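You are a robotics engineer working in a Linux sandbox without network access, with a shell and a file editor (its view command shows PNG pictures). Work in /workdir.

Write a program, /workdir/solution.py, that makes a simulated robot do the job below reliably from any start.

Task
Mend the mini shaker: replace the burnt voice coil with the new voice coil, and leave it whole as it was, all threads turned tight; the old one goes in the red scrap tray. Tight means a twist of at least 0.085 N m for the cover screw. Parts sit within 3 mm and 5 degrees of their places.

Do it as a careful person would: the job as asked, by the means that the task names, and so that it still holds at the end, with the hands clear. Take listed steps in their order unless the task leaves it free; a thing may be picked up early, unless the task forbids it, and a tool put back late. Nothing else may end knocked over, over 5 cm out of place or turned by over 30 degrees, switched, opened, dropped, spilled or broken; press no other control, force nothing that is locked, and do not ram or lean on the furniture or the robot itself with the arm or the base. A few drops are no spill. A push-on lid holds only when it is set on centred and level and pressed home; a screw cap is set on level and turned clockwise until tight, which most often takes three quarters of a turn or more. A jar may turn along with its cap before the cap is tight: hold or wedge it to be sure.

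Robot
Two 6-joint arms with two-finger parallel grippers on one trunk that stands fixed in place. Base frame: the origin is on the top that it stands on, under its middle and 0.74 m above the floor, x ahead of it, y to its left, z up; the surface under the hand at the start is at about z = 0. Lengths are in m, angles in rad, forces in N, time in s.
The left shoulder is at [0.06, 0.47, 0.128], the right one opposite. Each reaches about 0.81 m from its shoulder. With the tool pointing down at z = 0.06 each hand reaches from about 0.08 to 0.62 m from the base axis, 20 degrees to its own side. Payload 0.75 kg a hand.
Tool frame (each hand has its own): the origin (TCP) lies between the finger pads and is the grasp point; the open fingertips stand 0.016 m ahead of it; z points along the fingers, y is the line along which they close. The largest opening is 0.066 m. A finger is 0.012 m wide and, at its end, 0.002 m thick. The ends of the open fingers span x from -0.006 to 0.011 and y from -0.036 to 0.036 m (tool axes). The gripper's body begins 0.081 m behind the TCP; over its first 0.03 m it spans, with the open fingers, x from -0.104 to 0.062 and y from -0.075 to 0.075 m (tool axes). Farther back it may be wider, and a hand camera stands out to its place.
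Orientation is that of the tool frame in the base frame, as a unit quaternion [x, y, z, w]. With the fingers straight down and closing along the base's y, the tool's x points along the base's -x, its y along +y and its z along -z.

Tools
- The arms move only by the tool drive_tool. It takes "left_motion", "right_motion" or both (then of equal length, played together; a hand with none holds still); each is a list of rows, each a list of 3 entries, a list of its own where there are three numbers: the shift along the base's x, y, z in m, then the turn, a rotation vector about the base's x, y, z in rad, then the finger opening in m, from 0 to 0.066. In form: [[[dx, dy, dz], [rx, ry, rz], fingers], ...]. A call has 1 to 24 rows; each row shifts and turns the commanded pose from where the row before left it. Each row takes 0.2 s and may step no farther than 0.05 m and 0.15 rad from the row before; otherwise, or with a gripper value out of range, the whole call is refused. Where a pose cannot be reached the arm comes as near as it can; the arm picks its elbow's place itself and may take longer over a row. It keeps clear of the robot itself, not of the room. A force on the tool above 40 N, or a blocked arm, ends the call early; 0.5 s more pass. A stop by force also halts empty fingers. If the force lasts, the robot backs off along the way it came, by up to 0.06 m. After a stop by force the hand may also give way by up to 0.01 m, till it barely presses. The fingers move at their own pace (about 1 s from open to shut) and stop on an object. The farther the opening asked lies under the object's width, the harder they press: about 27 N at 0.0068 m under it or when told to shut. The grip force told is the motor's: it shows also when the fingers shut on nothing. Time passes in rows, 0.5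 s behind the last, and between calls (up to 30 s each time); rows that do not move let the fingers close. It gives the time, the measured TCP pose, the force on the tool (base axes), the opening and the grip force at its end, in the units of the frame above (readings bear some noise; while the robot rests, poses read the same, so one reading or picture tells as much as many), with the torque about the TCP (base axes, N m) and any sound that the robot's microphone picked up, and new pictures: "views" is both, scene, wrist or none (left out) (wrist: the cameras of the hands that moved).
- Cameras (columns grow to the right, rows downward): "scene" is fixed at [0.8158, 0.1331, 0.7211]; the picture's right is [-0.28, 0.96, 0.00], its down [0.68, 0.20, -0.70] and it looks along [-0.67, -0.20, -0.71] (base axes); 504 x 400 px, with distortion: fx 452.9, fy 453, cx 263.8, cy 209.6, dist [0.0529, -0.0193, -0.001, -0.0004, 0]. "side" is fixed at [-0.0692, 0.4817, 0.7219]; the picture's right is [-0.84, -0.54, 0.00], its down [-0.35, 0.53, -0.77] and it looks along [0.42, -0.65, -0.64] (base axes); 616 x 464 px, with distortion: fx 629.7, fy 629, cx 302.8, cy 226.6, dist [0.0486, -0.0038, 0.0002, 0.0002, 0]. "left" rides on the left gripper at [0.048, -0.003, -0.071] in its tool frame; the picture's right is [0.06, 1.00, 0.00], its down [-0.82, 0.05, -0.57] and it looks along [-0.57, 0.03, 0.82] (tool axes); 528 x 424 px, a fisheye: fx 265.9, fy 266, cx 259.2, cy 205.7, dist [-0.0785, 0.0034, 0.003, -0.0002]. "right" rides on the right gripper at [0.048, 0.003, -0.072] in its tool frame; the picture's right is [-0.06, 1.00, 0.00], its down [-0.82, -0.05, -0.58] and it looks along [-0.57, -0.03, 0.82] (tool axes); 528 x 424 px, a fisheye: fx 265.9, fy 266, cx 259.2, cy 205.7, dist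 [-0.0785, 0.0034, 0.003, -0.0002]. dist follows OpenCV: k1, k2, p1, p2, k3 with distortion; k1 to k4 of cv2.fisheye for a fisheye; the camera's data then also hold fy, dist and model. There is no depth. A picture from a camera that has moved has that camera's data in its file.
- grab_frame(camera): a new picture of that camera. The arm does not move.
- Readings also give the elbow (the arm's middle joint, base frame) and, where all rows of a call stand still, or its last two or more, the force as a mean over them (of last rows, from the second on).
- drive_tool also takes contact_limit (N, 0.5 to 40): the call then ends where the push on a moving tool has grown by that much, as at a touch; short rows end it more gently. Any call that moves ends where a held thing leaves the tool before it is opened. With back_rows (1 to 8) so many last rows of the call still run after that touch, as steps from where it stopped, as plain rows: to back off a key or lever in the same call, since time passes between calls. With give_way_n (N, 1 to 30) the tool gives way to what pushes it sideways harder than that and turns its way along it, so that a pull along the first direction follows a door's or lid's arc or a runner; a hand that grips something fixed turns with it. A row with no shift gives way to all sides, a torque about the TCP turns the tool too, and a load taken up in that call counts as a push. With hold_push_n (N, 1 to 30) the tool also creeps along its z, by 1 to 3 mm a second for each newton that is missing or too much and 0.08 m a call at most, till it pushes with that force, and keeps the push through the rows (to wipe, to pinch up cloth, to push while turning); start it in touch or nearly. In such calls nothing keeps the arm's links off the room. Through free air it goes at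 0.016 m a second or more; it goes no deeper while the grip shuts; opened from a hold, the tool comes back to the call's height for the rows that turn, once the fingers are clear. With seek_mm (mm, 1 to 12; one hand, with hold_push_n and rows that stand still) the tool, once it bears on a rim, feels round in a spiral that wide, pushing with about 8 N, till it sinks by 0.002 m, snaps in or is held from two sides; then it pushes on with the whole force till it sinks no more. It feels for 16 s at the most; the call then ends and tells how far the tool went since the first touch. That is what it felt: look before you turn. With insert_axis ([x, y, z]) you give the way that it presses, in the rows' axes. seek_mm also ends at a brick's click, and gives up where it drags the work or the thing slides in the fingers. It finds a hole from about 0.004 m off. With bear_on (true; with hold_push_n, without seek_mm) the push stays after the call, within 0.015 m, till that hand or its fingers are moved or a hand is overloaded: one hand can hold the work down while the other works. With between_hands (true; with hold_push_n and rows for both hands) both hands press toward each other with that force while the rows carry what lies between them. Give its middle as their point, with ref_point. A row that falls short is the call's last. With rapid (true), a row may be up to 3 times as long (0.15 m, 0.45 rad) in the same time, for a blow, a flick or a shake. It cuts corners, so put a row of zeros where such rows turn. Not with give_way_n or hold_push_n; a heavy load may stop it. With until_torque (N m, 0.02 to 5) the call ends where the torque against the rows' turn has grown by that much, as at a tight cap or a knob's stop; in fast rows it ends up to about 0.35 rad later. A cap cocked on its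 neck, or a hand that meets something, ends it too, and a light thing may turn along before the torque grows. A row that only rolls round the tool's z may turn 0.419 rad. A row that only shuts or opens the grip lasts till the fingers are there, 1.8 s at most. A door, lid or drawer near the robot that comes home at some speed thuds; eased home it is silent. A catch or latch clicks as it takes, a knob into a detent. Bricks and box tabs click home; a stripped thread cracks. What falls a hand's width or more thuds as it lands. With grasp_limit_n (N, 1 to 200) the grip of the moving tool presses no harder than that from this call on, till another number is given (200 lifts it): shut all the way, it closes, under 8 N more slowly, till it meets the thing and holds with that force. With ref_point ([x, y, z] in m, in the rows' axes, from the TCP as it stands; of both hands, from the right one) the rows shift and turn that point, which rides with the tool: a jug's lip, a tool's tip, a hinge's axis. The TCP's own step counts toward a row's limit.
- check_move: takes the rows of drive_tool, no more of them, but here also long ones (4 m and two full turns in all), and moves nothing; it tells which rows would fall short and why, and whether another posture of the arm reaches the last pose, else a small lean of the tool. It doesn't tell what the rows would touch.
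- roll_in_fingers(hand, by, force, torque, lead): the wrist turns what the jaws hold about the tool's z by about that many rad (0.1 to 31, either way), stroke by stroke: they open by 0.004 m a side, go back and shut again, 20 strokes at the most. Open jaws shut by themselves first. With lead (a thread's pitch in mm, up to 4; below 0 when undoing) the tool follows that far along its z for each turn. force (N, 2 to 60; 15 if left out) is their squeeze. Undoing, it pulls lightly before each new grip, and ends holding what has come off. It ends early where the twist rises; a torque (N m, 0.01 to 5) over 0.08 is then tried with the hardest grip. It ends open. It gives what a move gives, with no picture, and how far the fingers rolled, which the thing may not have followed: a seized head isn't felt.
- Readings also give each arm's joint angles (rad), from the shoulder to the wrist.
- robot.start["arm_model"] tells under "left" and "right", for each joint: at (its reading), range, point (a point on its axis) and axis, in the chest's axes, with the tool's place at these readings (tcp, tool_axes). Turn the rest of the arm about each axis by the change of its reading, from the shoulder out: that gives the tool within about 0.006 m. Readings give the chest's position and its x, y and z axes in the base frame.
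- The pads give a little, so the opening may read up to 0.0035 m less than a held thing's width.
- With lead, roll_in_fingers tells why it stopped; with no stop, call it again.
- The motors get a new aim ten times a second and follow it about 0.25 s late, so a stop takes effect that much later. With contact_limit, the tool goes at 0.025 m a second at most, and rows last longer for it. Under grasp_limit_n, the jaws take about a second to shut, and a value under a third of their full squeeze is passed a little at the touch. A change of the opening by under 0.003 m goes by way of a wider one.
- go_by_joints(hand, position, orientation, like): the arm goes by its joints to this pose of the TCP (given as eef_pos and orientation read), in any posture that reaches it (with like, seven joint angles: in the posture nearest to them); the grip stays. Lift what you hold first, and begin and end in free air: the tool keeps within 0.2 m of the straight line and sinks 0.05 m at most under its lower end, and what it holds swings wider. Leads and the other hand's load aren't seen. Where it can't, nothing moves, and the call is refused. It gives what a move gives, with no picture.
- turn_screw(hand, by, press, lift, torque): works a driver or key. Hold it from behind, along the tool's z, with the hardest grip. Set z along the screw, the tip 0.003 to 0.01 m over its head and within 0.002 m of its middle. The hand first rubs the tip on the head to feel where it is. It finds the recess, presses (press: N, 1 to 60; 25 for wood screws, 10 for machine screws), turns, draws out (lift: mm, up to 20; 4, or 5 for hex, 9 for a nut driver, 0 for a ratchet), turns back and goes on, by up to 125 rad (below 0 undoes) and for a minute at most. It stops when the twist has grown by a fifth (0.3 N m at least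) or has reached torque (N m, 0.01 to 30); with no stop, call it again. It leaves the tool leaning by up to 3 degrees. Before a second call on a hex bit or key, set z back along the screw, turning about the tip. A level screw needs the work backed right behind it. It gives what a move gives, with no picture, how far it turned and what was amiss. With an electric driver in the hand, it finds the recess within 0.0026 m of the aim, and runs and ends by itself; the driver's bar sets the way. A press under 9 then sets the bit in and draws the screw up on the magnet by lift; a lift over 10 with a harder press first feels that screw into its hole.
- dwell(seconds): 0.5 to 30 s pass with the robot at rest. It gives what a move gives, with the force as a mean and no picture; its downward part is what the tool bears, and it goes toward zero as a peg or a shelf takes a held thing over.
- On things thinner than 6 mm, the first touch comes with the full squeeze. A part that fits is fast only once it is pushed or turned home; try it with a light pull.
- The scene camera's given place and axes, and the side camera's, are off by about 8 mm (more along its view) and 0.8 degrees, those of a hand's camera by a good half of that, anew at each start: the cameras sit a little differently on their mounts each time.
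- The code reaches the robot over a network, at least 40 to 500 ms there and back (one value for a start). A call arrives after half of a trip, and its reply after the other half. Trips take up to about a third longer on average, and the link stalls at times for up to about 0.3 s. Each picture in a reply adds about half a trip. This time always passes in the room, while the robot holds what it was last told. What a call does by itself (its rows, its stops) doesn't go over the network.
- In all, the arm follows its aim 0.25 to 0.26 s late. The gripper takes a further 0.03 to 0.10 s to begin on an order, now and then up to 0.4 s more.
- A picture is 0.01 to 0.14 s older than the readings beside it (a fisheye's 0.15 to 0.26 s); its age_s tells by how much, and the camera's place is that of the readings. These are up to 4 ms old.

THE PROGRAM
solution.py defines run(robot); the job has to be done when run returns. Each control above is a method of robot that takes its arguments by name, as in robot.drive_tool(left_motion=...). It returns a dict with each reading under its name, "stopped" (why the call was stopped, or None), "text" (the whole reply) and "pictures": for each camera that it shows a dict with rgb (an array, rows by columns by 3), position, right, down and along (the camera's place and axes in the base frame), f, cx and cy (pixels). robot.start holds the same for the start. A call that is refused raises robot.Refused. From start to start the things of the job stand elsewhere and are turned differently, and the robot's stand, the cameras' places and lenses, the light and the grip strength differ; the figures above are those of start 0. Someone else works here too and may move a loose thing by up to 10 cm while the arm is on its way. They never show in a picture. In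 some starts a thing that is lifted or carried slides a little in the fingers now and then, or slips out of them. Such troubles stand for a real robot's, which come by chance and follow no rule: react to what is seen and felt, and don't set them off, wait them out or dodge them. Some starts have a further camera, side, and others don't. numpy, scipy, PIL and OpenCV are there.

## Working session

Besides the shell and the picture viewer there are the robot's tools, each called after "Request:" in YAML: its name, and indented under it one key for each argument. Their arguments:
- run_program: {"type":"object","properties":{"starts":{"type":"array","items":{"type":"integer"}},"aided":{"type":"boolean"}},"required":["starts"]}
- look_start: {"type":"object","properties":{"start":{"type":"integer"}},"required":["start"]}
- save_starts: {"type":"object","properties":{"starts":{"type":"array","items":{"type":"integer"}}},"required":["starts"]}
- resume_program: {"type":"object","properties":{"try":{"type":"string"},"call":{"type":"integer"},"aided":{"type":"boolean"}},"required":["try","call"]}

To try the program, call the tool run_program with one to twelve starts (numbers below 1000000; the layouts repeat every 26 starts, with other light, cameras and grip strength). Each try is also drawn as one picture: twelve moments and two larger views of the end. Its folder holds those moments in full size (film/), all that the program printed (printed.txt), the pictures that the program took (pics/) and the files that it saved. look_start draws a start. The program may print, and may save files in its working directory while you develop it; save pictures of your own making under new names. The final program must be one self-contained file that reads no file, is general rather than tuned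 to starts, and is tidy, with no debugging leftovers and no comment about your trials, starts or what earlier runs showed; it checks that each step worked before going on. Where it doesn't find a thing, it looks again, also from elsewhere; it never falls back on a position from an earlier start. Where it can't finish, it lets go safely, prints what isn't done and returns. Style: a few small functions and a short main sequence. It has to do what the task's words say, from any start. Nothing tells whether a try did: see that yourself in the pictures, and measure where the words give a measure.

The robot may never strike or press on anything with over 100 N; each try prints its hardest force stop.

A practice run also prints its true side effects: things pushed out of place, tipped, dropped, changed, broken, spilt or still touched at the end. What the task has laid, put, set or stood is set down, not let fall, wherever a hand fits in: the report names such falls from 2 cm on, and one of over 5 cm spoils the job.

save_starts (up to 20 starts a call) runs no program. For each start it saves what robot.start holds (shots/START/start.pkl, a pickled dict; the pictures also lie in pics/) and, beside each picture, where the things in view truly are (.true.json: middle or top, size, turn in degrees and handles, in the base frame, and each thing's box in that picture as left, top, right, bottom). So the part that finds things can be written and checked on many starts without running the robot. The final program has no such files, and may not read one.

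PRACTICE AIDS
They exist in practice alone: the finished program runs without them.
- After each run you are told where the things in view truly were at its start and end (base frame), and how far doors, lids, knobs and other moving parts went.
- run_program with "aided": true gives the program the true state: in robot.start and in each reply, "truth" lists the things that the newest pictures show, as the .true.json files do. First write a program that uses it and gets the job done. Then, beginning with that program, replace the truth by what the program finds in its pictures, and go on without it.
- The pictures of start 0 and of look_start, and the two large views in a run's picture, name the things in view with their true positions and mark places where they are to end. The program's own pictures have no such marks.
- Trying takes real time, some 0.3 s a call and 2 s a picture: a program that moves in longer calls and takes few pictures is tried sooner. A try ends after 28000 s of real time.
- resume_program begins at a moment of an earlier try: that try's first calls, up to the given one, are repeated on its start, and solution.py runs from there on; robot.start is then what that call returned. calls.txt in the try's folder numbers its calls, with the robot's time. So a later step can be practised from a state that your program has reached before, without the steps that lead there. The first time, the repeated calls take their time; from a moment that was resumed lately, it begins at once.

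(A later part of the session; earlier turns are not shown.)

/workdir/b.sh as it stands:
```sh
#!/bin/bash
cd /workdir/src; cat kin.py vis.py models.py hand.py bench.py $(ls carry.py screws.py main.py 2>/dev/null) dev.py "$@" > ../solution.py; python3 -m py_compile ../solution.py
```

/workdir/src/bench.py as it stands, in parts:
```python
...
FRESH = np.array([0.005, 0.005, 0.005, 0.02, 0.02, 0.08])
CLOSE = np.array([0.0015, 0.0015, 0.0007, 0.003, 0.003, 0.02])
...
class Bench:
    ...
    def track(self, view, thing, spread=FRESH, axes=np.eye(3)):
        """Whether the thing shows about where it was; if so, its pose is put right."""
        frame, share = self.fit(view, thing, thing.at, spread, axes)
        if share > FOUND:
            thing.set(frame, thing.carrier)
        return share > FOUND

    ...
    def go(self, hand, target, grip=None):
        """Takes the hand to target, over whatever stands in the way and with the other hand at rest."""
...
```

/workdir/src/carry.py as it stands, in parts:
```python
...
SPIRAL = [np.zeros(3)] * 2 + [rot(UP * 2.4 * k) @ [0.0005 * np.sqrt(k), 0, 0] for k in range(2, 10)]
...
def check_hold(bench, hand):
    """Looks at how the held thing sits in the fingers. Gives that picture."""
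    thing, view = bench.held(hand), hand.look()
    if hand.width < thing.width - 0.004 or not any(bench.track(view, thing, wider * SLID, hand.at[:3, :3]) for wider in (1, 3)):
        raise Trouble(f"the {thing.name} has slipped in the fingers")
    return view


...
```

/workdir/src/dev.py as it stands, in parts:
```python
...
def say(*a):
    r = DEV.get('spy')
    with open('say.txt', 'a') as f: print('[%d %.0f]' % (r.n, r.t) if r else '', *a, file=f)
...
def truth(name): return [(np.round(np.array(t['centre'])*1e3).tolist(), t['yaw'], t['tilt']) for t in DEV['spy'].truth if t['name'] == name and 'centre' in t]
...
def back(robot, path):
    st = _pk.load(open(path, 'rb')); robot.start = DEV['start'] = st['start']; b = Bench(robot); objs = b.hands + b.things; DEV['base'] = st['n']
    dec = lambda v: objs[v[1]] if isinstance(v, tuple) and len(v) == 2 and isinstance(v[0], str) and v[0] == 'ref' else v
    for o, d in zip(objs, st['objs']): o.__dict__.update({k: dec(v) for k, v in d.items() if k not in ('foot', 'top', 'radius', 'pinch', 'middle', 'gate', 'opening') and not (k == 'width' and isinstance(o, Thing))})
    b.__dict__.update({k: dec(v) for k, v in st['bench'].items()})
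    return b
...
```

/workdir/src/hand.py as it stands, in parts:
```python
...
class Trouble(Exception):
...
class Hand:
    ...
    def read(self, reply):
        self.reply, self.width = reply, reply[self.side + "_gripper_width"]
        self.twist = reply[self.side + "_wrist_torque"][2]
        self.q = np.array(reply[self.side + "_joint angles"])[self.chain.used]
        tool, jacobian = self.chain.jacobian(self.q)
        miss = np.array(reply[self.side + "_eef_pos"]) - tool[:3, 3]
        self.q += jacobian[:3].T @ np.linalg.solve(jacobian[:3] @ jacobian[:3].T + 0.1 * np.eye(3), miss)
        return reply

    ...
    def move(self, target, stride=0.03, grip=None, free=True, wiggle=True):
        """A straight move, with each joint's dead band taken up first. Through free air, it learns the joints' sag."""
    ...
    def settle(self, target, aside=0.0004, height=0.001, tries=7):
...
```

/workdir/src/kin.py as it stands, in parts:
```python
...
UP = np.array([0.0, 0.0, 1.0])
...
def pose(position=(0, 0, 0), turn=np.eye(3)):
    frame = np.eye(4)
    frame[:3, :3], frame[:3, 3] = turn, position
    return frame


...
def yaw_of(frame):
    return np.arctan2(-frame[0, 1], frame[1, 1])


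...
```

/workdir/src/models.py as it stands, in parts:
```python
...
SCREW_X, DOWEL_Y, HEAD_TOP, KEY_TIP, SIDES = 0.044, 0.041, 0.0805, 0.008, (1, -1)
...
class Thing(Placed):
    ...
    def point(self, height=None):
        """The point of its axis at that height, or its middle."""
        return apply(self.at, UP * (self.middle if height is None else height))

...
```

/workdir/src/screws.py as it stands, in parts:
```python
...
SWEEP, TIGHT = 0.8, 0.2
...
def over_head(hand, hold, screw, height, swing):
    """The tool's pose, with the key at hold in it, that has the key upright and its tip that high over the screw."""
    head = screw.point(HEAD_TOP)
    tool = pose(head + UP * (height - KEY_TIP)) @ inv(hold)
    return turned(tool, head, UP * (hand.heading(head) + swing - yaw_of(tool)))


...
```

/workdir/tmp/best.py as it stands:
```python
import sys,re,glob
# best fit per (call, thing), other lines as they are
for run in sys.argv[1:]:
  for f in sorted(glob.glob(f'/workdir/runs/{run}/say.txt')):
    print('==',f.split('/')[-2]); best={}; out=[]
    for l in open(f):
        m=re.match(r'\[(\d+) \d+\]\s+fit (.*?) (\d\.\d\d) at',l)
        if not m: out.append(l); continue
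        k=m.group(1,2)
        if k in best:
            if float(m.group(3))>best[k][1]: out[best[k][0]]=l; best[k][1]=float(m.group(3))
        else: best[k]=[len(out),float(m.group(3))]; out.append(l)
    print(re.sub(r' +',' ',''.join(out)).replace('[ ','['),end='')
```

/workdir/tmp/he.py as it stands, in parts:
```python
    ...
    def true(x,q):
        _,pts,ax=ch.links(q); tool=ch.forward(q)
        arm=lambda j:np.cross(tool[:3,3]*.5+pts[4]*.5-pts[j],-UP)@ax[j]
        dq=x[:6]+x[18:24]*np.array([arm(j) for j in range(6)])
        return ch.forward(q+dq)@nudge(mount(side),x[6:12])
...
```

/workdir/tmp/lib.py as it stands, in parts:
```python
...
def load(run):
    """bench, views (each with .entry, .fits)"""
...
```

```bash
cd /workdir; python3 tmp/best.py '033_start4' | cut -c1-200 | head -120
```

```text
== 033_start4
[3 104] fit hex key 1.00 at [371.7 -414.5 56.3] yaw 15 tilt 0.7 moved [4.3 1.7 1.3 -0. -0.2 0.5]
[5 107] fit hex key 0.88 at [371.8 -415. 57. ] yaw 14 tilt 0.8 moved [0.1 -0.5 0.7 0.2 -0.2 -0.1]
[13 118] fit hex key 0.89 at [370. -414.1 108. ] yaw 15 tilt 0.6 moved [-0.3 0.1 0.1 0.1 0.2 -0. ]
[13 118] pick hex key -> None
[13 118] KEPT key 64
[18 127] fit hex key 0.92 at [294.5 -63.5 135.9] yaw 105 tilt 0.8 moved [0.1 -0.2 -0.5 -0.5 -0.1 -0.2]
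[18 127] fit shaker 0.99 at [272.3 -100.8 38.4] yaw 57 tilt 0.2 moved [-1. 0. 0.4 0.2 0.2 -0.1]
[20 129] fit hex key 0.99 at [294.6 -62.4 128.5] yaw 105 tilt 0.4 moved [-0. -0. -0. -0. 0. -0.]
[20 129] fit shaker 1.00 at [272.6 -100.7 38.6] yaw 57 tilt 0.3 moved [0.3 0.1 0.2 0. 0. -0. ]
[20 129] TRUE [([310.0, -72.0, 70.0], -123.0, 0), ([262.0, -146.0, 70.0], -123.0, 0)] [([308.0, -71.0, 132.0], 105.0, 0)]
[24 134] SETTLED [-0. 0.3 2.2] tw -0.07
[25 135] sw 0.80 [-0.1 -0.6 0.2] yaw 105.8 T [-0.19, 0.18, 0.11] slack [3. 1. 7. -2. 0. 5.]
[26 136] sw 0.72 [-1.1 0.3 -0.1] yaw 101.3 T [-0.14, 0.26, 0.09] slack [2. -13. 18. -4. -10. 1.]
[27 138] sw 0.64 [-1.4 -0.6 -0.4] yaw 97.0 T [-0.14, 0.25, 0.09] slack [3. -12. 16. -4. -13. 7.]
[28 139] sw 0.56 [-1.7 -0.6 -0.4] yaw 92.2 T [-0.2, 0.31, 0.04] slack [4. -9. 13. -8. -10. 7.]
[29 140] sw 0.48 [-1.9 -0.3 -0.1] yaw 87.7 T [-0.14, 0.22, 0.07] slack [5. -10. 14. -11. -12. 10.]
[30 142] sw 0.40 [-2.3 -0. -0. ] yaw 82.9 T [-0.16, 0.27, 0.07] slack [4. -8. 11. -10. -7. 6.]
[31 143] sw 0.32 [-2.7 -0.2 -0. ] yaw 78.7 T [-0.2, 0.28, 0.01] slack [4. -9. 13. -13. -11. 14.]
[32 144] sw 0.24 [-2.1 -1.1 0. ] yaw 74.0 T [-0.14, 0.21, 0.01] slack [4. -5. 8. -9. -7. 11.]
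[33 145] sw 0.16 [-1.1 -0.4 -0.2] yaw 69.1 T [-0.21, 0.27, 0.06] slack [4. 0. 7. -8. -1. 6.]
[34 146] sw 0.08 [-0.9 -0.4 -0.8] yaw 64.7 T [-0.16, 0.23, -0.02] slack [7. 12. 11. -13. -5. 14.]
[35 148] sw 0.00 [-0.6 -0.4 -1.2] yaw 60.1 T [-0.14, 0.15, -0.02] slack [6. 11. 14. -11. -7. 14.]
[36 149] sw -0.08 [-0.2 -0.1 -1.7] yaw 55.4 T [-0.07, 0.12, -0.04] slack [6. 12. 12. -10. -3. 11.]
[37 150] sw -0.16 [0.3 1.4 -0.2] yaw 51.0 T [0.21, -0.07, 0.03] slack [1. 15. -8. -1. 2. 6.]
[38 151] sw -0.24 [-0.2 2.1 1.4] yaw 46.0 T [0.25, 0.02, 0.05] slack [5. 13. -4. -12. -1. 6.]
[39 152] sw -0.32 [0.1 1. 2.3] yaw 41.7 T [0.3, -0.05, 0.07] slack [5. 14. -7. -9. 1. 10.]
[40 154] sw -0.40 [0.8 0.4 4.1] yaw 37.2 T [0.32, -0.01, 0.12] slack [7. 17. -8. -8. 1. 12.]
[41 155] sw -0.48 [0.2 0.9 5.9] yaw 32.5 T [0.29, 0.04, 0.13] slack [4. 18. -10. -4. 3. 7.]
[42 156] sw -0.56 [-0.3 1.4 7. ] yaw 27.7 T [-0.05, 0.15, -0.02] slack [2. 12. -4. -3. -3. 1.]
[43 158] sw -0.64 [-0.2 1.6 8.2] yaw 23.4 T [0.27, 0.04, 0.13] slack [7. 15. -7. -12. 3. 11.]
[44 159] sw -0.72 [-0.8 1.6 8.5] yaw 18.6 T [0.28, 0.05, 0.09] slack [2. 15. -10. -5. 4. 1.]
[45 160] sw -0.80 [-0.6 1.3 9.4] yaw 14.1 T [0.25, 0.01, 0.07] slack [4. 14. -6. -7. -0. 7.]
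[46 160] fit hex key 0.94 at [296. -63.2 137.9] yaw 14 tilt 0.2 moved [0. -0.1 -0. -0.1 -0.1 -0. ]
[46 160] END [-0.5 0.7 9.8] [([310.0, -72.0, 70.0], -123.0, 0), ([262.0, -146.0, 70.0], -123.0, 0)] [([310.0, -72.0, 142.0], 13.0, 0)]
[51 170] fit hex key 0.87 at [296.8 -64.2 140.7] yaw 105 tilt 0.3 moved [-0.1 0.1 -0.1 0.2 0.1 -0. ]
[51 170] fit shaker 0.98 at [272.6 -100.8 38.7] yaw 58 tilt 0.3 moved [0. -0.1 0.1 0. 0.1 0.2]
[53 172] fit hex key 0.94 at [295.8 -65.8 133.2] yaw 105 tilt 0.4 moved [0.1 -0.3 0.1 -0.2 -0.1 0. ]
[53 172] fit shaker 1.00 at [272.2 -100.8 38.4] yaw 58 tilt 0.3 moved [-0.4 0. -0.3 -0. 0. -0.1]
[53 172] TRUE [([310.0, -72.0, 70.0], -123.0, 0), ([262.0, -146.0, 70.0], -123.0, 0)] [([310.0, -74.0, 137.0], 105.0, 0)]
[55 175] SETTLED [0.1 0.6 0.8] tw -0.05
[56 176] sw 0.80 [0.7 -0.2 -1.1] yaw 105.6 T [-0.24, 0.19, 0.11] slack [2. 1. 7. -2. 4. 3.]
[57 177] sw 0.72 [-0.1 -0.4 -0.8] yaw 101.5 T [-0.13, 0.19, 0.06] slack [5. -8. 10. -4. -4. 10.]
[58 178] sw 0.64 [0.2 0.1 -0.7] yaw 97.1 T [-0.15, 0.24, 0.07] slack [4. -8. 10. -4. -2. 13.]
[59 179] sw 0.56 [-0.1 0.1 -0.4] yaw 92.5 T [-0.16, 0.26, 0.07] slack [3. -6. 7. -4. 1. 14.]
[60 180] sw 0.48 [-0.3 -0.6 -0.2] yaw 87.8 T [-0.16, 0.22, 0.07] slack [7. -10. 13. -8. -9. 13.]
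[61 182] sw 0.40 [-1.7 0.6 0.2] yaw 83.5 T [-0.16, 0.28, 0.04] slack [3. -10. 14. -10. -9. 15.]
[62 183] sw 0.32 [-1.2 0.3 0.6] yaw 78.5 T [-0.16, 0.25, 0.04] slack [4. -9. 12. -9. -6. 10.]
[63 184] sw 0.24 [-1.4 0.6 0.4] yaw 74.2 T [-0.2, 0.21, 0.02] slack [2. -11. 13. -7. -6. 12.]
[64 185] sw 0.16 [-1.4 0.2 0.1] yaw 69.5 T [-0.15, 0.25, 0.01] slack [1. -10. 12. -5. -5. 10.]
[65 186] sw 0.08 [-1.3 0.2 0. ] yaw 64.8 T [-0.1, 0.2, -0.01] slack [3. -6. 7. -9. 0. 10.]
[66 188] sw 0.00 [-0.7 1.2 0.9] yaw 60.4 T [-0.02, 0.11, 0.02] slack [1. 15. -7. -4. -1. 10.]
[67 189] sw -0.08 [0.1 3.2 2.6] yaw 55.7 T [0.27, -0.06, 0.01] slack [5. 13. -4. -14. 3. 15.]
[68 190] sw -0.16 [0.6 2.8 4.2] yaw 51.0 T [0.28, -0.03, 0.06] slack [5. 13. -5. -10. 4. 10.]
[69 191] sw -0.24 [-0.1 2.5 5.4] yaw 46.5 T [0.29, -0.03, 0.03] slack [4. 16. -10. -9. 8. 10.]
[70 192] sw -0.32 [-0.1 4.5 7.2] yaw 42.0 T [0.14, 0.03, 0.02] slack [1. 16. -9. -6. 13. 8.]
[71 194] sw -0.40 [-1. 3.2 8.9] yaw 37.3 T [0.3, 0.0, 0.08] slack [2. 15. -6. -9. 4. 8.]
[72 195] sw -0.48 [-0.5 3.1 10.3] yaw 33.0 T [0.31, 0.02, 0.09] slack [1. 15. -8. -6. 7. 11.]
[73 196] sw -0.56 [-0.9 3.3 10.9] yaw 28.2 T [0.28, 0.02, 0.06] slack [2. 12. -5. -9. 5. 8.]
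[74 197] sw -0.64 [-0.9 3.8 11.4] yaw 23.9 T [0.25, 0.07, 0.09] slack [1. 14. -8. -6. 9. 10.]
[75 198] sw -0.72 [-1.4 3.3 12.4] yaw 19.0 T [0.25, 0.03, 0.1] slack [2. 13. -3. -9. 3. 9.]
[76 200] sw -0.80 [-0.9 3.1 13. ] yaw 14.4 T [0.24, 0.0, 0.12] slack [-0. 14. -7. -3. 5. 4.]
[77 200] fit hex key 0.96 at [295. -61.4 141.1] yaw 14 tilt 0.3 moved [0.1 -0.2 -0.2 -0.2 -0. -0.1]
[77 200] END [-1. 2.6 13.2] [([310.0, -72.0, 70.0], -123.0, 0), ([262.0, -146.0, 70.0], -123.0, 0)] [([309.0, -70.0, 145.0], 13.0, 0)]
[82 210] fit hex key 0.81 at [295.5 -64.7 140.5] yaw 105 tilt 0.2 moved [-0.2 0.2 0. 0.3 0.2 -0. ]
[82 210] fit shaker 0.99 at [272.2 -100.5 38.5] yaw 58 tilt 0.3 moved [-0. 0.3 0.1 0. 0. 0. ]
[84 211] fit hex key 0.89 at [294.5 -64.8 131.9] yaw 105 tilt 0.3 moved [0.1 -0.2 0.1 -0.2 -0.1 0. ]
[84 211] fit shaker 1.00 at [272.7 -100.8 38.6] yaw 58 tilt 0.3 moved [0.5 -0.2 0.1 0. -0. -0. ]
[84 211] TRUE [([310.0, -72.0, 70.0], -123.0, 0), ([262.0, -146.0, 70.0], -123.0, 0)] [([308.0, -73.0, 135.0], 105.0, 0)]
[88 216] SETTLED [1.2 -1.3 1.9] tw -0.14
[89 218] sw 0.80 [1.1 -0.7 2.3] yaw 106.0 T [-0.2, 0.02, 0.04] slack [1. 1. 13. -2. -5. 9.]
[90 219] sw 0.72 [-0.4 -0.3 4.3] yaw 101.5 T [-0.11, 0.25, 0.05] slack [3. -10. 14. -4. -8. 8.]
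[91 220] sw 0.64 [-0.2 0.1 5.5] yaw 96.9 T [-0.1, 0.29, 0.04] slack [4. -10. 11. -6. -4. 10.]
[92 221] sw 0.56 [-0.8 0.4 6.9] yaw 92.6 T [-0.14, 0.25, 0.07] slack [3. -9. 11. -9. -4. 16.]
[93 222] sw 0.48 [0. 0.2 8.7] yaw 87.8 T [-0.15, 0.23, 0.04] slack [5. -9. 11. -8. -4. 13.]
[94 224] sw 0.40 [-1.1 0.6 10.3] yaw 83.4 T [-0.14, 0.24, 0.01] slack [3. -7. 8. -10. -0. 16.]
[95 225] sw 0.32 [-0.3 -0.3 11.4] yaw 78.6 T [-0.17, 0.27, 0.0] slack [3. -8. 8. -5. -1. 10.]
[96 226] sw 0.24 [-0.6 0.4 12.5] yaw 74.1 T [-0.17, 0.29, 0.04] slack [4. -7. 5. -11. 3. 15.]
[97 227] sw 0.16 [-1.7 -1.5 10.9] yaw 69.3 T [-0.16, 0.19, 0.01] slack [1. -6. 8. -4. -6. 6.]
[98 228] sw 0.08 [-1.7 -0.2 12.7] yaw 64.9 T [-0.16, 0.2, -0.04] slack [4. -7. 9. -12. -4. 13.]
[99 229] sw 0.00 [-0.1 1. 13.3] yaw 60.1 T [0.01, 0.09, 0.01] slack [3. 13. -2. -6. -3. 8.]
[100 231] sw -0.08 [-0.4 1. 12.9] yaw 55.7 T [0.09, 0.02, -0.01] slack [3. 12. 12. -8. 0. 12.]
[101 232] sw -0.16 [-0.7 0.6 12.4] yaw 51.3 T [0.27, -0.04, 0.04] slack [2. 14. 9. -7. 2. 14.]
[102 233] sw -0.24 [0.7 1.4 13. ] yaw 46.4 T [0.24, -0.03, 0.07] slack [4. 17. -8. -6. 8. 9.]
[103 234] sw -0.32 [-0.7 1.6 12.9] yaw 41.9 T [0.3, -0.07, 0.04] slack [5. 14. -5. -14. 3. 14.]
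[104 235] sw -0.40 [-1. 1.2 12.7] yaw 37.4 T [0.27, -0.03, 0.09] slack [3. 14. -5. -10. 2. 13.]
[105 237] sw -0.48 [-1. 1. 12.5] yaw 32.5 T [0.02, 0.08, -0.01] slack [2. 12. -2. -8. -2. 6.]
[106 238] sw -0.56 [-1. 1.4 12.3] yaw 28.1 T [0.31, -0.01, 0.12] slack [3. 18. -11. -8. 9. 7.]
[107 239] sw -0.64 [-2.2 1.4 12. ] yaw 23.5 T [0.28, 0.03, 0.14] slack [2. 17. -9. -12. 6. 8.]
[108 240] sw -0.72 [-1.1 2. 11.2] yaw 18.7 T [0.29, 0.03, 0.11] slack [3. 14. -7. -8. 7. 3.]
[109 242] sw -0.80 [-1.1 1.7 11.1] yaw 14.6 T [0.27, 0.06, 0.12] slack [3. 15. -6. -8. 6. 12.]
[110 242] fit hex key 0.96 at [294.7 -62.6 139.5] yaw 14 tilt 0.5 moved [-0.3 -0.2 0. -0.2 0.2 -0. ]
[110 242] END [-2.2 1.3 11.3] [([310.0, -72.0, 70.0], -123.0, 0), ([262.0, -146.0, 70.0], -123.0, 0)] [([309.0, -71.0, 144.0], 13.0, 0)]
[118 255] fit hex key 0.91 at [248.2 -138.6 138.8] yaw 105 tilt 0.6 moved [-0.2 0.2 -0.1 0.3 0.2 0. ]
[118 255] fit shaker 0.92 at [273.4 -100.9 38.6] yaw 57 tilt 0.3 moved [0.7 -0.1 0. 0.1 -0.1 -0.1]
[120 257] fit hex key 0.87 at [249.4 -137.3 133.9] yaw 105 tilt 0.3 moved [-0. -0. 0. 0. -0. 0.]
[120 257] fit shaker 0.91 at [273.3 -100.7 38.5] yaw 58 tilt 0.3 moved [-0.1 0.2 -0.1 0. -0. 0.1]
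[120 257] TRUE [([310.0, -72.0, 70.0], -123.0, 0), ([262.0, -146.0, 70.0], -123.0, 0)] [([262.0, -145.0, 137.0], 105.0, 0)]
[122 260] SETTLED [0.1 0.5 2.3] tw 0.06
[123 260] sw 0.80 [0.2 -0.3 -0.1] yaw 106.1 T [0.17, -0.04, -0.09] slack [-3. 7. 6. 3. -2. -2.]
[124 262] sw 0.72 [0.6 0.7 0.3] yaw 101.6 T [-0.15, 0.29, 0.03] slack [4. -6. 4. -3. 1. 5.]
[125 263] sw 0.64 [-0.1 0.2 1.3] yaw 97.0 T [-0.15, 0.23, 0.05] slack [2. -7. 7. 1. -4. -1.]
[126 264] sw 0.56 [-0.1 0.2 1.8] yaw 92.2 T [-0.09, 0.24, 0.04] slack [1. -6. 5. 2. -1. -4.]
[127 265] sw 0.48 [-0.3 -0.1 2.8] yaw 87.7 T [-0.15, 0.27, 0.06] slack [4. -8. 9. -2. -8. -0.]
[128 266] sw 0.40 [-1. 0.2 3.4] yaw 83.6 T [-0.2, 0.3, 0.02] slack [3. -9. 9. -5. -9. 8.]
[129 268] sw 0.32 [-0.6 -0.5 4. ] yaw 78.6 T [-0.06, 0.17, 0.03] slack [4. -6. 6. -3. -6. 2.]
[130 269] sw 0.24 [-0.7 0.6 4.9] yaw 73.8 T [-0.17, 0.23, -0.01] slack [2. -8. 9. -2. -6. -4.]
[131 270] sw 0.16 [-0.4 0.7 5.5] yaw 69.3 T [-0.21, 0.23, -0.02] slack [1. -7. 7. -0. -2. -3.]
[132 271] sw 0.08 [-0.7 1.3 6.6] yaw 65.1 T [-0.22, 0.26, 0.02] slack [6. -6. 7. -12. -2. 12.]
[133 273] sw 0.00 [-1.6 0.2 3.6] yaw 60.4 T [0.31, -0.07, 0.01] slack [1. 6. 5. -4. -2. 3.]
[134 274] sw -0.08 [-0.4 0.4 4.2] yaw 55.8 T [-0.22, 0.24, -0.08] slack [3. -7. 7. -5. -4. 5.]
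[135 275] sw -0.16 [-0.5 1.5 2.4] yaw 51.0 T [0.04, 0.08, -0.01] slack [-0. 9. -4. 0. 4. -4.]
[136 276] sw -0.24 [-0.2 2.1 1.4] yaw 46.6 T [0.19, -0.03, 0.01] slack [3. 11. -4. -6. 7. 4.]
[137 277] sw -0.32 [-1.4 2.2 0.4] yaw 42.2 T [0.36, -0.03, 0.08] slack [-2. 13. -7. -1. 7. -1.]
[138 279] sw -0.40 [-1.1 2.9 0.1] yaw 37.4 T [0.35, 0.01, 0.06] slack [-0. 13. -5. -3. 8. -3.]
[139 280] sw -0.48 [-0.7 2.9 0.2] yaw 32.7 T [0.36, 0.08, 0.11] slack [-2. 12. -2. 1. 5. -7.]
[140 281] sw -0.56 [-0.3 3.6 0.1] yaw 28.5 T [0.38, 0.05, 0.06] slack [1. 15. -6. -3. 14. 1.]
[141 282] sw -0.64 [-0.5 2.9 0.2] yaw 23.8 T [0.35, -0.04, 0.12] slack [2. 15. -5. -3. 10. 1.]
[142 283] sw -0.72 [-0.3 2.9 0.1] yaw 19.0 T [0.33, 0.07, 0.11] slack [2. 17. -8. -3. 12. -3.]
[143 285] sw -0.80 [-0.5 3.3 0.1] yaw 14.4 T [0.34, 0.05, 0.1] slack [-4. 14. -6. 5. 9. -11.]
```

```bash
cd /workdir && ls runs/ | tr '\n' ' '; ls runs/022*; cat runs/022*/say.txt 2>/dev/null | cut -c1-170 | grep -v "fit " | tail -60; tail -5 runs/022*/printed.txt | cut -c1-200
```

```text
003_start0 004_start1 004_start14 004_start4 005_start4 006_start4 006_start7 007_start4 008_start4 009_start11 010_start4 011_start4 012_start4 013_start4 014_start4 015_start4 016_start4 017_start4 018_start4 019_start4 020_start4 021_start4 022_start4 023_start0 023_start1 023_start12 023_start14 023_start9 024_start2 024_start3 024_start5 024_start8 025_start2 025_start3 025_start5 025_start8 026_start11 026_start2 026_start21 026_start3 027_start21 028_start11 028_start21 029_start0 029_start11 029_start21 030_start0 030_start11 030_start21 030_start4 031_start11 032_start11 033_start4 calls.txt
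film
film.png
log.pkl
pics
printed.txt
solution.py
state_turned.pkl
4 body [0.286, -0.109] 0 screw -29 key [([0.262, -0.146, 0.128], 18.0, 1)] [ 0.2643 -0.1435  0.1703] [-3.6 -5.6  0. ] [0.43, -0.18, 0.25] 0.027 []
5 body [0.286, -0.109] 0 screw -37 key [([0.262, -0.146, 0.128], 10.0, 1)] [ 0.2645 -0.144   0.1703] [-1.9 -3.3 -1.7] [0.47, -0.17, 0.33] 0.033 []
6 body [0.286, -0.109] 0 screw -44 key [([0.262, -0.146, 0.128], 2.0, 0)] [ 0.2652 -0.1447  0.1701] [-0.8 -3.2 -0.4] [0.41, -0.22, 0.42] 0.049 []
7 body [0.286, -0.109] 0 screw -51 key [([0.262, -0.146, 0.128], -5.0, 0)] [ 0.2651 -0.1454  0.1703] [-2.3 -4.3 -2. ] [0.48, -0.25, 0.51] 0.057 []
kept turned at call 34
```

```bash
cd /workdir && python3 - <<'E'
import json,glob,numpy as np
for s in range(26):
    S={}
    for f in glob.glob(f'shots/{s}/**/*.true.json',recursive=True):
        d=json.load(open(f)); d=d if isinstance(d,list) else d.get('things',d)
        for t in d:
            if t['name']=='mini shaker body': S=t
    c=np.array(S['centre'][:2]); y=np.radians(S['yaw']); out=[]
    for k in (1,-1):
        p=c+k*.044*np.array([np.cos(y),np.sin(y)]); out.append('R%.0f L%.0f'%(np.hypot(*(p-[.06,-.47]))*1e3,np.hypot(*(p-[.06,.47]))*1e3))
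    print(s,*out,end=' | ')
E
```

```text
0 R405 L633 R479 L548 | 1 R468 L622 R527 L536 | 2 R402 L638 R488 L604 | 3 R432 L675 R459 L589 | 4 R382 L648 R470 L597 | 5 R397 L732 R469 L660 | 6 R405 L771 R459 L690 | 7 R492 L573 R560 L488 | 8 R451 L665 R485 L578 | 9 R491 L592 R538 L504 | 10 R392 L698 R405 L619 | 11 R560 L509 R642 L439 | 12 R445 L547 R529 L507 | 13 R416 L587 R460 L508 | 14 R559 L513 R605 L426 | 15 R397 L726 R482 L677 | 16 R509 L461 R582 L432 | 17 R409 L643 R487 L564 | 18 R435 L715 R517 L661 | 19 R439 L678 R460 L593 | 20 R437 L586 R525 L530 | 21 R534 L668 R567 L581 | 22 R467 L544 R511 L463 | 23 R510 L567 R597 L515 | 24 R543 L523 R612 L439 | 25 R336 L657 R398 L570 | 
```

```bash
cd /workdir && cat runs/022*/printed.txt | cut -c1-150; python3 - <<'E'
import pickle,numpy as np
for run in ('020','021','022'):
  L=pickle.load(open(f'runs/{run}_start4/log.pkl','rb')); print(run,[ (e['name'][:4],round(e['reply'].get('right_gripper_width',0)*1e3,1),e['reply'].get('right_eef_pos',[0]*3)[2]) for e in L if 'reply' in e and e['name']!='grab_frame'][-22:])
E
tail -40 runs/022*/solution.py | cut -c1-220
```

```text
body [0.286, -0.109] 0 screw 0 key [([0.262, -0.145, 0.136], 58.0, 0)] [ 0.2629 -0.1407  0.1786] [ 0.262  -0.1459  0.    ]
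0.176 body [0.286, -0.109] 0 screw 0 key [([0.26, -0.148, 0.135], 58.0, 0)] [-2.23 -1.9   1.01] [ 2.7  5.1 -1.2]
0.174 body [0.286, -0.109] 0 screw 0 key [([0.262, -0.146, 0.131], 58.0, 0)] [-0.37 -0.09 -0.41] [-5.6 -9.3 -4. ]
0.172 body [0.286, -0.109] 0 screw 0 key [([0.262, -0.146, 0.129], 58.0, 0)] [-0.14 -0.11 -0.24] [3.4 4.5 3.3]
0.17 body [0.286, -0.109] 0 screw 0 key [([0.262, -0.146, 0.128], 58.0, 0)] [-0.3  -0.24  0.6 ] [3.  6.7 7.5]
0 body [0.286, -0.109] 0 screw 0 key [([0.262, -0.146, 0.128], 50.0, 0)] [ 0.2632 -0.1422  0.1704] [-3.7 -5.6  1.8] [0.35, -0.09, 0.06] 0.014 []
1 body [0.286, -0.109] 0 screw -6 key [([0.261, -0.146, 0.128], 42.0, 1)] [ 0.263  -0.1428  0.1706] [-1.4 -1.8  0.6] [0.4, 0.05, 0.07] 0.012 []
2 body [0.286, -0.109] 0 screw -13 key [([0.261, -0.146, 0.128], 34.0, 1)] [ 0.2636 -0.1426  0.1705] [-2.7 -6.  -0.3] [0.52, -0.03, 0.11] 0.022 []
3 body [0.286, -0.109] 0 screw -21 key [([0.261, -0.146, 0.128], 26.0, 1)] [ 0.2641 -0.1428  0.1705] [-3.8 -6.1 -1.2] [0.44, -0.15, 0.25] 0.033 []
4 body [0.286, -0.109] 0 screw -29 key [([0.262, -0.146, 0.128], 18.0, 1)] [ 0.2643 -0.1435  0.1703] [-3.6 -5.6  0. ] [0.43, -0.18, 0.25] 0.027 []
5 body [0.286, -0.109] 0 screw -37 key [([0.262, -0.146, 0.128], 10.0, 1)] [ 0.2645 -0.144   0.1703] [-1.9 -3.3 -1.7] [0.47, -0.17, 0.33] 0.033 []
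6 body [0.286, -0.109] 0 screw -44 key [([0.262, -0.146, 0.128], 2.0, 0)] [ 0.2652 -0.1447  0.1701] [-0.8 -3.2 -0.4] [0.41, -0.22, 0.42] 0.049 []
7 body [0.286, -0.109] 0 screw -51 key [([0.262, -0.146, 0.128], -5.0, 0)] [ 0.2651 -0.1454  0.1703] [-2.3 -4.3 -2. ] [0.48, -0.25, 0.51] 0.057 []
kept turned at call 34
020 [('star', 65.9, 0.2013), ('driv', 40.0, 0.1408), ('driv', 40.0, 0.1018), ('driv', 40.0, 0.1016), ('driv', 14.8, 0.1018), ('driv', 14.8, 0.1545), ('driv', 14.8, 0.2199), ('driv', 14.8, 0.2138), ('driv', 14.8, 0.181), ('driv', 14.8, 0.179), ('driv', 14.8, 0.179), ('driv', 14.8, 0.1791), ('driv', 14.8, 0.1791), ('driv', 14.8, 0.1791), ('driv', 14.8, 0.1792), ('driv', 14.8, 0.1793), ('driv', 14.8, 0.1793), ('turn', 14.8, 0.163)]
021 [('star', 14.8, 0.1796), ('driv', 14.8, 0.179), ('driv', 14.8, 0.1791), ('driv', 14.8, 0.1793), ('turn', 15.2, 0.1539)]
022 [('star', 14.8, 0.1796), ('driv', 14.8, 0.1772), ('driv', 14.8, 0.1775), ('driv', 14.8, 0.1777), ('driv', 14.8, 0.1779), ('driv', 14.8, 0.1779), ('driv', 14.8, 0.1779), ('driv', 14.8, 0.1779), ('driv', 14.8, 0.1762), ('driv', 14.8, 0.1726), ('driv', 14.8, 0.171), ('driv', 14.8, 0.1698), ('driv', 14.8, 0.1697), ('driv', 14.8, 0.1697), ('driv', 14.8, 0.1696), ('driv', 14.8, 0.1696), ('driv', 14.8, 0.1695), ('driv', 15.2, 0.1694), ('driv', 15.2, 0.1691), ('driv', 15.2, 0.1691)]
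        S = apply(B, [s*SCREW_X, 0, 0])
        y0 = hd - 2.7; rise = 0
        a.move(hanging(S+[0,0,.135], hd), grip=0.018); sight(a, B, M)
        T = hanging(S+[0,0,.105], y0); a.move(T); a.settle(T); sight(a, B, M)
        for k in range(9):
            T = hanging(S+[0,0,.0925+rise], y0)
            a.settle(T, .0007, .0013); a.open_to(0); a.roll(-5.4); a.open_to(0.018)
            rise = min(rise+.00086, .006)
            if k < 8: a.roll(5.4)
        a.move(pose([0,0,.04]) @ a.at)
def keep(robot, tag, **k):
    hands = [v for v in k.values() if isinstance(v, Hand)]
    st = {n: ({x: y for x, y in v.__dict__.items() if x not in ('robot','chain','reply')} if isinstance(v, Hand) else v) for n, v in k.items()}
    st['_start'] = {x: y for x, y in START[0].items() if x != 'truth'}
    _pk.dump(st, open(f'state_{tag}.pkl', 'wb')); say('kept', tag, 'at call', robot.n)
def back(robot, path):
    st = _pk.load(open(path, 'rb')); real = robot.start; robot.start = START[0] = st.pop('_start')
    for n, v in st.items():
        if isinstance(v, dict) and 'offsets' in v:
            h = Hand(robot, v['side']); h.__dict__.update(v); st[n] = h
    return st
def rel(B):
    b = tr('mini shaker body')[0]; sc = tr('cover screw')
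    c, y, t = min(sc, key=lambda s: np.linalg.norm(np.array(s[0])[:2]-apply(B,[SCREW_X,0,0])[:2]))
    return 'body %s %d screw %d key %s' % (b[0][:2], b[1]-np.degrees(yaw_of(B)), wrap(y-b[1], 360), tr('t-handle hex key'))
def run(robot):
    robot = Spy(robot)
    try:
        S = back(robot, '/workdir/runs/020_start4/state_keyover.pkl'); a,B,hd,K,ky = S['a'],S['B'],S['hd'],S['K'],S['ky']; c = B[:3,3]
        P = apply(B, [SCREW_X,0,0]); off = np.array([.0014,.0043,0])
        T = hanging(P+off+[0,0,.178], hd); a.settle(T, .0002); a.look()
        say(rel(B), a.at[:3,3], P)
        for z in (.176,.174,.172,.170):
            T = hanging(P+off+[0,0,z], hd); a.move(T, .003, free=False); a.look(); say(z, rel(B), mm(gap(a.at,T))[:3], a.force)
        for k in range(8):
            a.drive([gap(hanging(P+rot(-UP*.15*(k+1))@off, hd-.15*(k+1)), hanging(P+rot(-UP*.15*k)@off, hd-.15*k))/2]*2)
            t = tq(a); a.look(); say(k, rel(B), a.at[:3,3], a.force, t, a.slack[5].round(3), extra(a.reply)[1:])
        robot.grab_frame(camera='side'); robot.grab_frame(camera='scene')
        keep(robot, 'turned', a=a, o=S['o'], B=B, hd=hd, K=K, ky=ky)
    finally: dump()
```

```bash
cd /workdir && cat > src/t7.py <<'E'
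@dev
def run(robot):
    b = back(robot, '/workdir/runs/033_start4/state_key.pkl'); key = b.key; hand = key.carrier; screw = b.screws[0]
    aim = lambda height, swing, aside=np.zeros(3): pose(aside) @ over_head(hand, key.local, screw, height, swing)
    rel = lambda: ((key.point(KEY_TIP) - screw.point(HEAD_TOP)) * 1e3 - [0, 0, 20]).round(1)
    b.go(hand, aim(0.02, SWEEP))
    for wiggle, free in ((0, 0), (1, 0), (1, 1), (1, 0), (0, 1)):
        hand.move(aim(.02, SWEEP)); hand.settle(aim(.02, SWEEP)); R = []; S = []
        say('wiggle', wiggle, 'free', free, 'play', hand.play * 1e3, 'sag', hand.sag * 1e3)
        for swing in np.linspace(SWEEP, -SWEEP, 17)[1:]:
            hand.move(aim(.02, swing), free=free, wiggle=wiggle); R.append(rel()); S.append((hand.slack + hand.sag) * 1e3)
        for r in np.array(R).T: say('  ', r)
        for r in np.array(S).T[1:]: say('     ', r.round().astype(int))
E
./b.sh t7.py
```

```text
(no output)
```

Request:
resume_program:
  try: "033_start4"
  call: 64

```text
start 4: the program ran to its end; ended at 295 s after 110 calls; force stops 0; side effects: ms key is still touched; picture: runs/034_start4/film.png
truly, at the start (base frame, m): mini shaker body middle [0.286, -0.109, 0.038], turned -123.0 degrees; new voice coil middle [0.375, -0.261, 0.031], turned -23.0 degrees; flexure ring middle [0.286, -0.109, 0.072], turned -123.0 degrees; shaker cover middle [0.286, -0.109, 0.079], turned -123.0 degrees; cover screw middle [0.31, -0.072, 0.07], turned -123.0 degrees; cover screw middle [0.262, -0.146, 0.07], turned -123.0 degrees; burnt voice coil middle [0.286, -0.109, 0.074], turned -123.0 degrees; red scrap tray top [0.365, 0.165, 0.004], turned -121.0 degrees; red scrap tray middle [0.365, 0.165, 0.015], turned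 -121.0 degrees; t-handle hex key middle [0.376, -0.424, 0.059], turned 14.0 degrees; spares board middle [0.347, -0.39, 0.02], turned -76.0 degrees; shaker leaflet middle [0.587, -0.033, 0.133], turned -82.0 degrees; orange t-shirt middle [0.621, -0.427, 0.03], its own corners (two of the hem, then the upper outer ends) [[0.589, -0.438, 0.009], [0.614, -0.445, 0.001], [0.679, -0.513, 0.001], [0.594, -0.327, 0.002]], the middle of its top edge [0.664, -0.41, 0.002], 22% lying open; red shop towel middle [0.62, 0.306, 0.023], its own corners [[0.692, 0.294, 0.011], [0.677, 0.224, 0.001], [0.648, 0.249, 0.02], [0.576, 0.405, 0.001]], 21% lying open; blue shop towel middle [0.35, 0.438, 0.016], its own corners [[0.361, 0.476, 0.001], [0.429, 0.432, 0.019], [0.403, 0.453, 0.019], [0.229, 0.484, 0.001]], 29% lying open; red lead middle [0.462, -0.571, 0.003]
truly, at the end (base frame, m): mini shaker body middle [0.286, -0.109, 0.038], turned -123.0 degrees; new voice coil middle [0.375, -0.261, 0.031], turned -23.0 degrees; flexure ring middle [0.286, -0.109, 0.072], turned -123.0 degrees; shaker cover middle [0.286, -0.109, 0.079], turned -123.0 degrees; cover screw middle [0.31, -0.072, 0.07], turned -123.0 degrees; cover screw middle [0.262, -0.146, 0.07], turned -123.0 degrees; burnt voice coil middle [0.286, -0.109, 0.074], turned -123.0 degrees; red scrap tray top [0.365, 0.165, 0.004], turned -121.0 degrees; t-handle hex key middle [0.309, -0.073, 0.151], turned 13.0 degrees; blue shop towel middle [0.35, 0.438, 0.016], its own corners [[0.361, 0.476, 0.001], [0.429, 0.432, 0.019], [0.403, 0.453, 0.019], [0.229, 0.484, 0.001]], 29% lying open; shaker leaflet middle [0.587, -0.033, 0.133], turned -82.0 degrees; red scrap tray middle [0.365, 0.165, 0.015], turned -121.0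 degrees; spares board middle [0.347, -0.39, 0.02], turned -76.0 degrees
```

```bash
cd /workdir && cat runs/034_start4/say.txt | sed 's/^\[[0-9 ]*\]//' | tr -s ' '
```

```text
 wiggle 0 free 0 play [2. 9.06 8.29 0. 0. 0. ] sag [ -0.28 -22.14 -0.75 2.96 -4.88 -7.28]
 [-1.3 -2. -1.3 -2. -0.9 -1.3 -1.7 -0.4 -0.2 0.8 -0.9 -0.7 -1.5 -1.5 -0.8 -1. ]
 [-0.1 -0.9 -0.5 -0.2 -0.1 -1.3 -0.6 1. 1.5 2.1 1.1 0.6 0.9 1. 0.8 1.6]
 [-3. -3.3 -1.5 -3. -2. -1.8 -2.2 -1.3 -0.4 0.4 0.3 -0.6 -0.4 0.2 -0.5 0. ]
 [-37 -35 -31 -35 -31 -32 -31 -34 -32 -9 -8 -7 -8 -9 -7 -10]
 [ 7 3 1 5 0 3 1 -10 -10 -16 -16 -19 -17 -13 -19 -12]
 [ -2 -1 -6 -2 -7 -6 -10 -7 0 0 -8 -9 -4 -8 -4 -8]
 [-8 -7 -4 -6 0 -8 -4 -1 1 11 6 9 5 3 9 4]
 [ 5 0 8 1 10 11 11 8 -2 0 7 10 3 6 3 8]
 wiggle 1 free 0 play [1.34 8.83 6.66 0. 0. 0. ] sag [ 0.38 -22.37 0.87 5.88 1.96 -4.13]
 [-3.6 -2.4 -3.3 -3. -2.5 -3.7 -2.7 -2.6 -1.3 -3.2 -3.4 -3.2 -3. -3.5 -3.3 -3.4]
 [-1.6 -1.6 -2.7 -1.9 -2.5 -2.8 -1.1 -2.3 -1.7 -1.3 -0.6 -1. -0.8 -0.7 -1. -0.9]
 [-3.3 -2.5 -3.3 -2.6 -3.8 -4. -2. -3.9 -1.6 -1.8 -2.1 -1.9 -1.6 -1.7 -2.3 -1.9]
 [-31 -32 -32 -33 -34 -31 -33 -32 -13 -13 -12 -11 -11 -11 -12 -11]
 [ -2 1 0 4 2 -3 -8 -2 -10 -9 -13 -12 -12 -12 -11 -12]
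 [ 2 6 3 5 3 4 -2 1 0 -4 -1 -4 -2 -5 -9 -5]
 [ 1 0 -4 -4 -3 -1 -4 1 -1 -3 2 1 2 1 1 2]
 [ -3 -4 -5 -10 -9 -9 -1 -5 -2 -4 -9 -3 -3 -5 -2 -3]
 wiggle 1 free 1 play [2. 9.65 7.69 0. 0. 0. ] sag [ -0.55 -21.54 -0.15 1.67 -1.17 -1.31]
 [-2.5 -0.2 1.2 -0.7 -0.8 0.9 -0.8 -1.1 1.8 -1.6 0.6 -0.7 -0.6 0.8 -0.2 0.1]
 [-1.6 -0.6 -0.4 0.8 -0.2 -0.5 0.1 -0.4 0.8 0.9 0.8 -0.7 1.3 0.2 -0.2 0. ]
 [-2.7 -0.5 -0.2 0.4 0.4 -0.1 0. 0.1 0.7 -0.9 0.4 -0.4 0. -0.2 0.3 0.1]
 [-33 -32 -32 -33 -33 -32 -32 -31 -11 -11 -11 -11 -13 -13 -11 -10]
 [ 3 1 0 2 3 2 2 2 -8 -12 -10 -10 -9 -9 -11 -12]
 [ 1 3 7 4 -1 4 -3 0 1 -3 -3 -5 -5 -4 -6 -3]
 [-5 -2 0 -3 -6 -3 -4 -8 0 1 2 -2 1 2 2 3]
 [ -3 -7 -10 -13 -1 -8 -5 -2 -8 -10 -1 -6 -7 -6 -2 -3]
 wiggle 1 free 0 play [2. 9.92 6.95 0. 0. 0. ] sag [ -1.66 -21.86 -4.57 2.85 -1.48 -0.17]
 [-0.3 -0.5 -1.1 -0.1 -0.9 -1. -0.9 -0.1 -0.9 -1.1 -1.1 -1.6 -1.2 -2. -1.4 -0.7]
 [-1. -0.5 -1.5 -0.8 -0.5 -0.3 -0.3 0.5 1.3 1.6 1.4 1.4 1.2 1.2 1.9 1. ]
 [-1.1 -0.6 -0.7 -0.7 -1.2 -0.6 -1. 0.3 -0.1 -0.3 -0.2 -0.1 -0.3 -0. -1. -0.5]
 [-32 -32 -30 -32 -31 -32 -30 -31 -12 -12 -11 -8 -9 -11 -14 -12]
 [ 1 2 -2 1 -3 0 -2 -13 -13 -13 -15 -18 -16 -12 -11 -13]
 [ 8 5 2 2 0 -2 1 -2 -3 -4 1 -4 -2 -3 -5 -3]
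 [-2 -2 -4 -3 2 -2 2 1 2 3 4 7 6 -1 3 2]
 [ -6 -10 -1 -4 -2 -2 -6 1 -4 -9 -9 -6 -7 -8 -6 -6]
 wiggle 0 free 1 play [ 1.56 10.07 6.95 0. 0. 0. ] sag [ -1.21 -21.71 -4.57 1.19 -0.69 1.26]
 [-0.6 -0.7 0.3 -0.1 0.5 -0.5 -0.6 0.7 0.5 -0.5 0.2 0.3 -0. -0.4 0.7 -0.7]
 [-1.6 -0.8 0.7 0.6 -1. 0.7 0.7 -0.1 1.2 0.2 -0.1 -0.5 1.6 0.1 0.4 -0.7]
 [-0.1 -0.6 -0.2 0.2 0.4 -0.3 -0.8 1.4 1.8 -1.3 -0.2 0.6 -0.7 0.3 -0.1 -0.3]
 [-33 -33 -34 -32 -33 -30 -31 -28 -7 -9 -9 -7 -11 -6 -12 -10]
 [ 5 2 3 -1 4 -4 -12 -4 -14 -16 -16 -18 -14 -20 -12 -16]
 [-3 1 -9 -2 -3 -5 -3 -6 -4 -1 0 2 -5 -4 -4 -2]
 [-10 -6 -5 0 -10 3 0 1 7 5 4 4 6 11 2 5]
 [ 8 5 13 9 5 10 4 9 4 2 1 1 0 1 9 -1]
 END cpu 1
```

```bash
cd /workdir && python3 - <<'E'
p='/workdir/src/hand.py'; s=open(p).read()
s=s.replace('''        self.twist = reply[self.side + "_wrist_torque"][2]
        self.q = np.array(reply[self.side + "_joint angles"])[self.chain.used]
        tool, jacobian = self.chain.jacobian(self.q)
''','''        self.q = np.array(reply[self.side + "_joint angles"])[self.chain.used]
        tool, jacobian = self.chain.jacobian(self.q)
        self.twist = -tool[:3, 2] @ reply[self.side + "_wrist_torque"]  # against a clockwise turn
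''')
open(p,'w').write(s)
E
cat > src/t6.py <<'E'
PRESS = .0015
def tighten(bench, screw):
    key, hand = bench.key, bench.key.carrier
    aim = lambda swing, offset: pose(offset) @ over_head(hand, key.local, screw, 0.0, swing)
    miss = lambda: key.point(KEY_TIP) - screw.point(HEAD_TOP)
    def look(spread):
        if not bench.track(check_hold(bench, hand), bench.shaker, spread):
            raise Trouble("the shaker has been moved")
    bench.go(hand, aim(-SWEEP, 0.02 * UP)); look(FRESH)
    for aside in SPIRAL[:3]:
        for swing in np.linspace(-SWEEP, SWEEP, 11):
            hand.move(aim(swing, 0.006 * UP))
        look(CLOSE)
        say('TRUE', truth('cover screw'), truth('t-handle hex key'))
        hand.settle(aim(SWEEP, aside + 0.002 * UP), 0.0005, 0.001)
        say('SETTLED', (miss() * 1e3).round(1), 'tw %.2f' % hand.twist)
        offset = aside - PRESS * UP
        for swing in np.linspace(SWEEP, -SWEEP, 21):
            hand.move(aim(swing, offset), free=False)
            say('  y %.0f' % np.degrees(yaw_of(hand.at)), (miss() * 1e3).round(1), 'off', (offset * 1e3).round(1), 'tw %.2f' % hand.twist, (hand.slack * 1e3).round().astype(int), 'w %.1f' % (hand.width * 1e3))
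            offset[:2] -= 0.5 * (miss() - aside)[:2]
            offset[2] = np.clip(miss()[2] - 0.001, -0.0045, offset[2])
            if hand.twist > TIGHT or np.hypot(*miss()[:2]) > 0.004:
                break
        done = hand.twist > TIGHT and miss()[2] < -0.0015
        check_hold(bench, hand); say('END', done, (miss() * 1e3).round(1), truth('cover screw'), truth('t-handle hex key'))
        hand.move(aim(swing + 0.1, miss()[2] * UP), free=False)
        hand.move(aim(swing + 0.1, 0.008 * UP), 0.004, free=False)
        if done:
            return
@dev
def run(robot):
    b = back(robot, '/workdir/runs/033_start4/state_key.pkl')
    for s in b.screws: tighten(b, s)
E
./b.sh t6.py
```

```text
(no output)
```

Request:
resume_program:
  try: "033_start4"
  call: 64
  aided: true

```text
start 4: the program ran to its end; ended at 349 s after 145 calls; force stops 0; side effects: ms key is still touched; picture: runs/035_start4/film.png
truly, at the start (base frame, m): mini shaker body middle [0.286, -0.109, 0.038], turned -123.0 degrees; new voice coil middle [0.375, -0.261, 0.031], turned -23.0 degrees; flexure ring middle [0.286, -0.109, 0.072], turned -123.0 degrees; shaker cover middle [0.286, -0.109, 0.079], turned -123.0 degrees; cover screw middle [0.31, -0.072, 0.07], turned -123.0 degrees; cover screw middle [0.262, -0.146, 0.07], turned -123.0 degrees; burnt voice coil middle [0.286, -0.109, 0.074], turned -123.0 degrees; red scrap tray top [0.365, 0.165, 0.004], turned -121.0 degrees; red scrap tray middle [0.365, 0.165, 0.015], turned -121.0 degrees; t-handle hex key middle [0.376, -0.424, 0.059], turned 14.0 degrees; spares board middle [0.347, -0.39, 0.02], turned -76.0 degrees; shaker leaflet middle [0.587, -0.033, 0.133], turned -82.0 degrees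; orange t-shirt middle [0.621, -0.427, 0.03], its own corners (two of the hem, then the upper outer ends) [[0.589, -0.438, 0.009], [0.614, -0.445, 0.001], [0.679, -0.513, 0.001], [0.594, -0.327, 0.002]], the middle of its top edge [0.664, -0.41, 0.002], 22% lying open; red shop towel middle [0.62, 0.306, 0.023], its own corners [[0.692, 0.294, 0.011], [0.677, 0.224, 0.001], [0.648, 0.249, 0.02], [0.576, 0.405, 0.001]], 21% lying open; blue shop towel middle [0.35, 0.438, 0.016], its own corners [[0.361, 0.476, 0.001], [0.429, 0.432, 0.019], [0.403, 0.453, 0.019], [0.229, 0.484, 0.001]], 29% lying open; red lead middle [0.462, -0.571, 0.003]
truly, at the end (base frame, m): mini shaker body middle [0.286, -0.109, 0.038], turned -123.0 degrees; new voice coil middle [0.375, -0.261, 0.031], turned -23.0 degrees; shaker cover middle [0.286, -0.109, 0.079], turned -123.0 degrees; cover screw middle [0.31, -0.072, 0.07], turned -164.0 degrees; cover screw middle [0.262, -0.146, 0.07], turned -159.0 degrees; burnt voice coil middle [0.286, -0.109, 0.074], turned -123.0 degrees; red scrap tray top [0.365, 0.165, 0.004], turned -121.0 degrees; t-handle hex key middle [0.262, -0.146, 0.138], turned 75.0 degrees; blue shop towel middle [0.35, 0.438, 0.016], its own corners [[0.361, 0.476, 0.001], [0.429, 0.432, 0.019], [0.403, 0.453, 0.019], [0.229, 0.484, 0.001]], 29% lying open; spares board middle [0.347, -0.39, 0.02], turned -76.0 degrees; shaker leaflet middle [0.587, -0.033, 0.133], turned -82.0 degrees; red scrap tray middle [0.365, 0.165, 0.015], turned -121.0 degrees
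```

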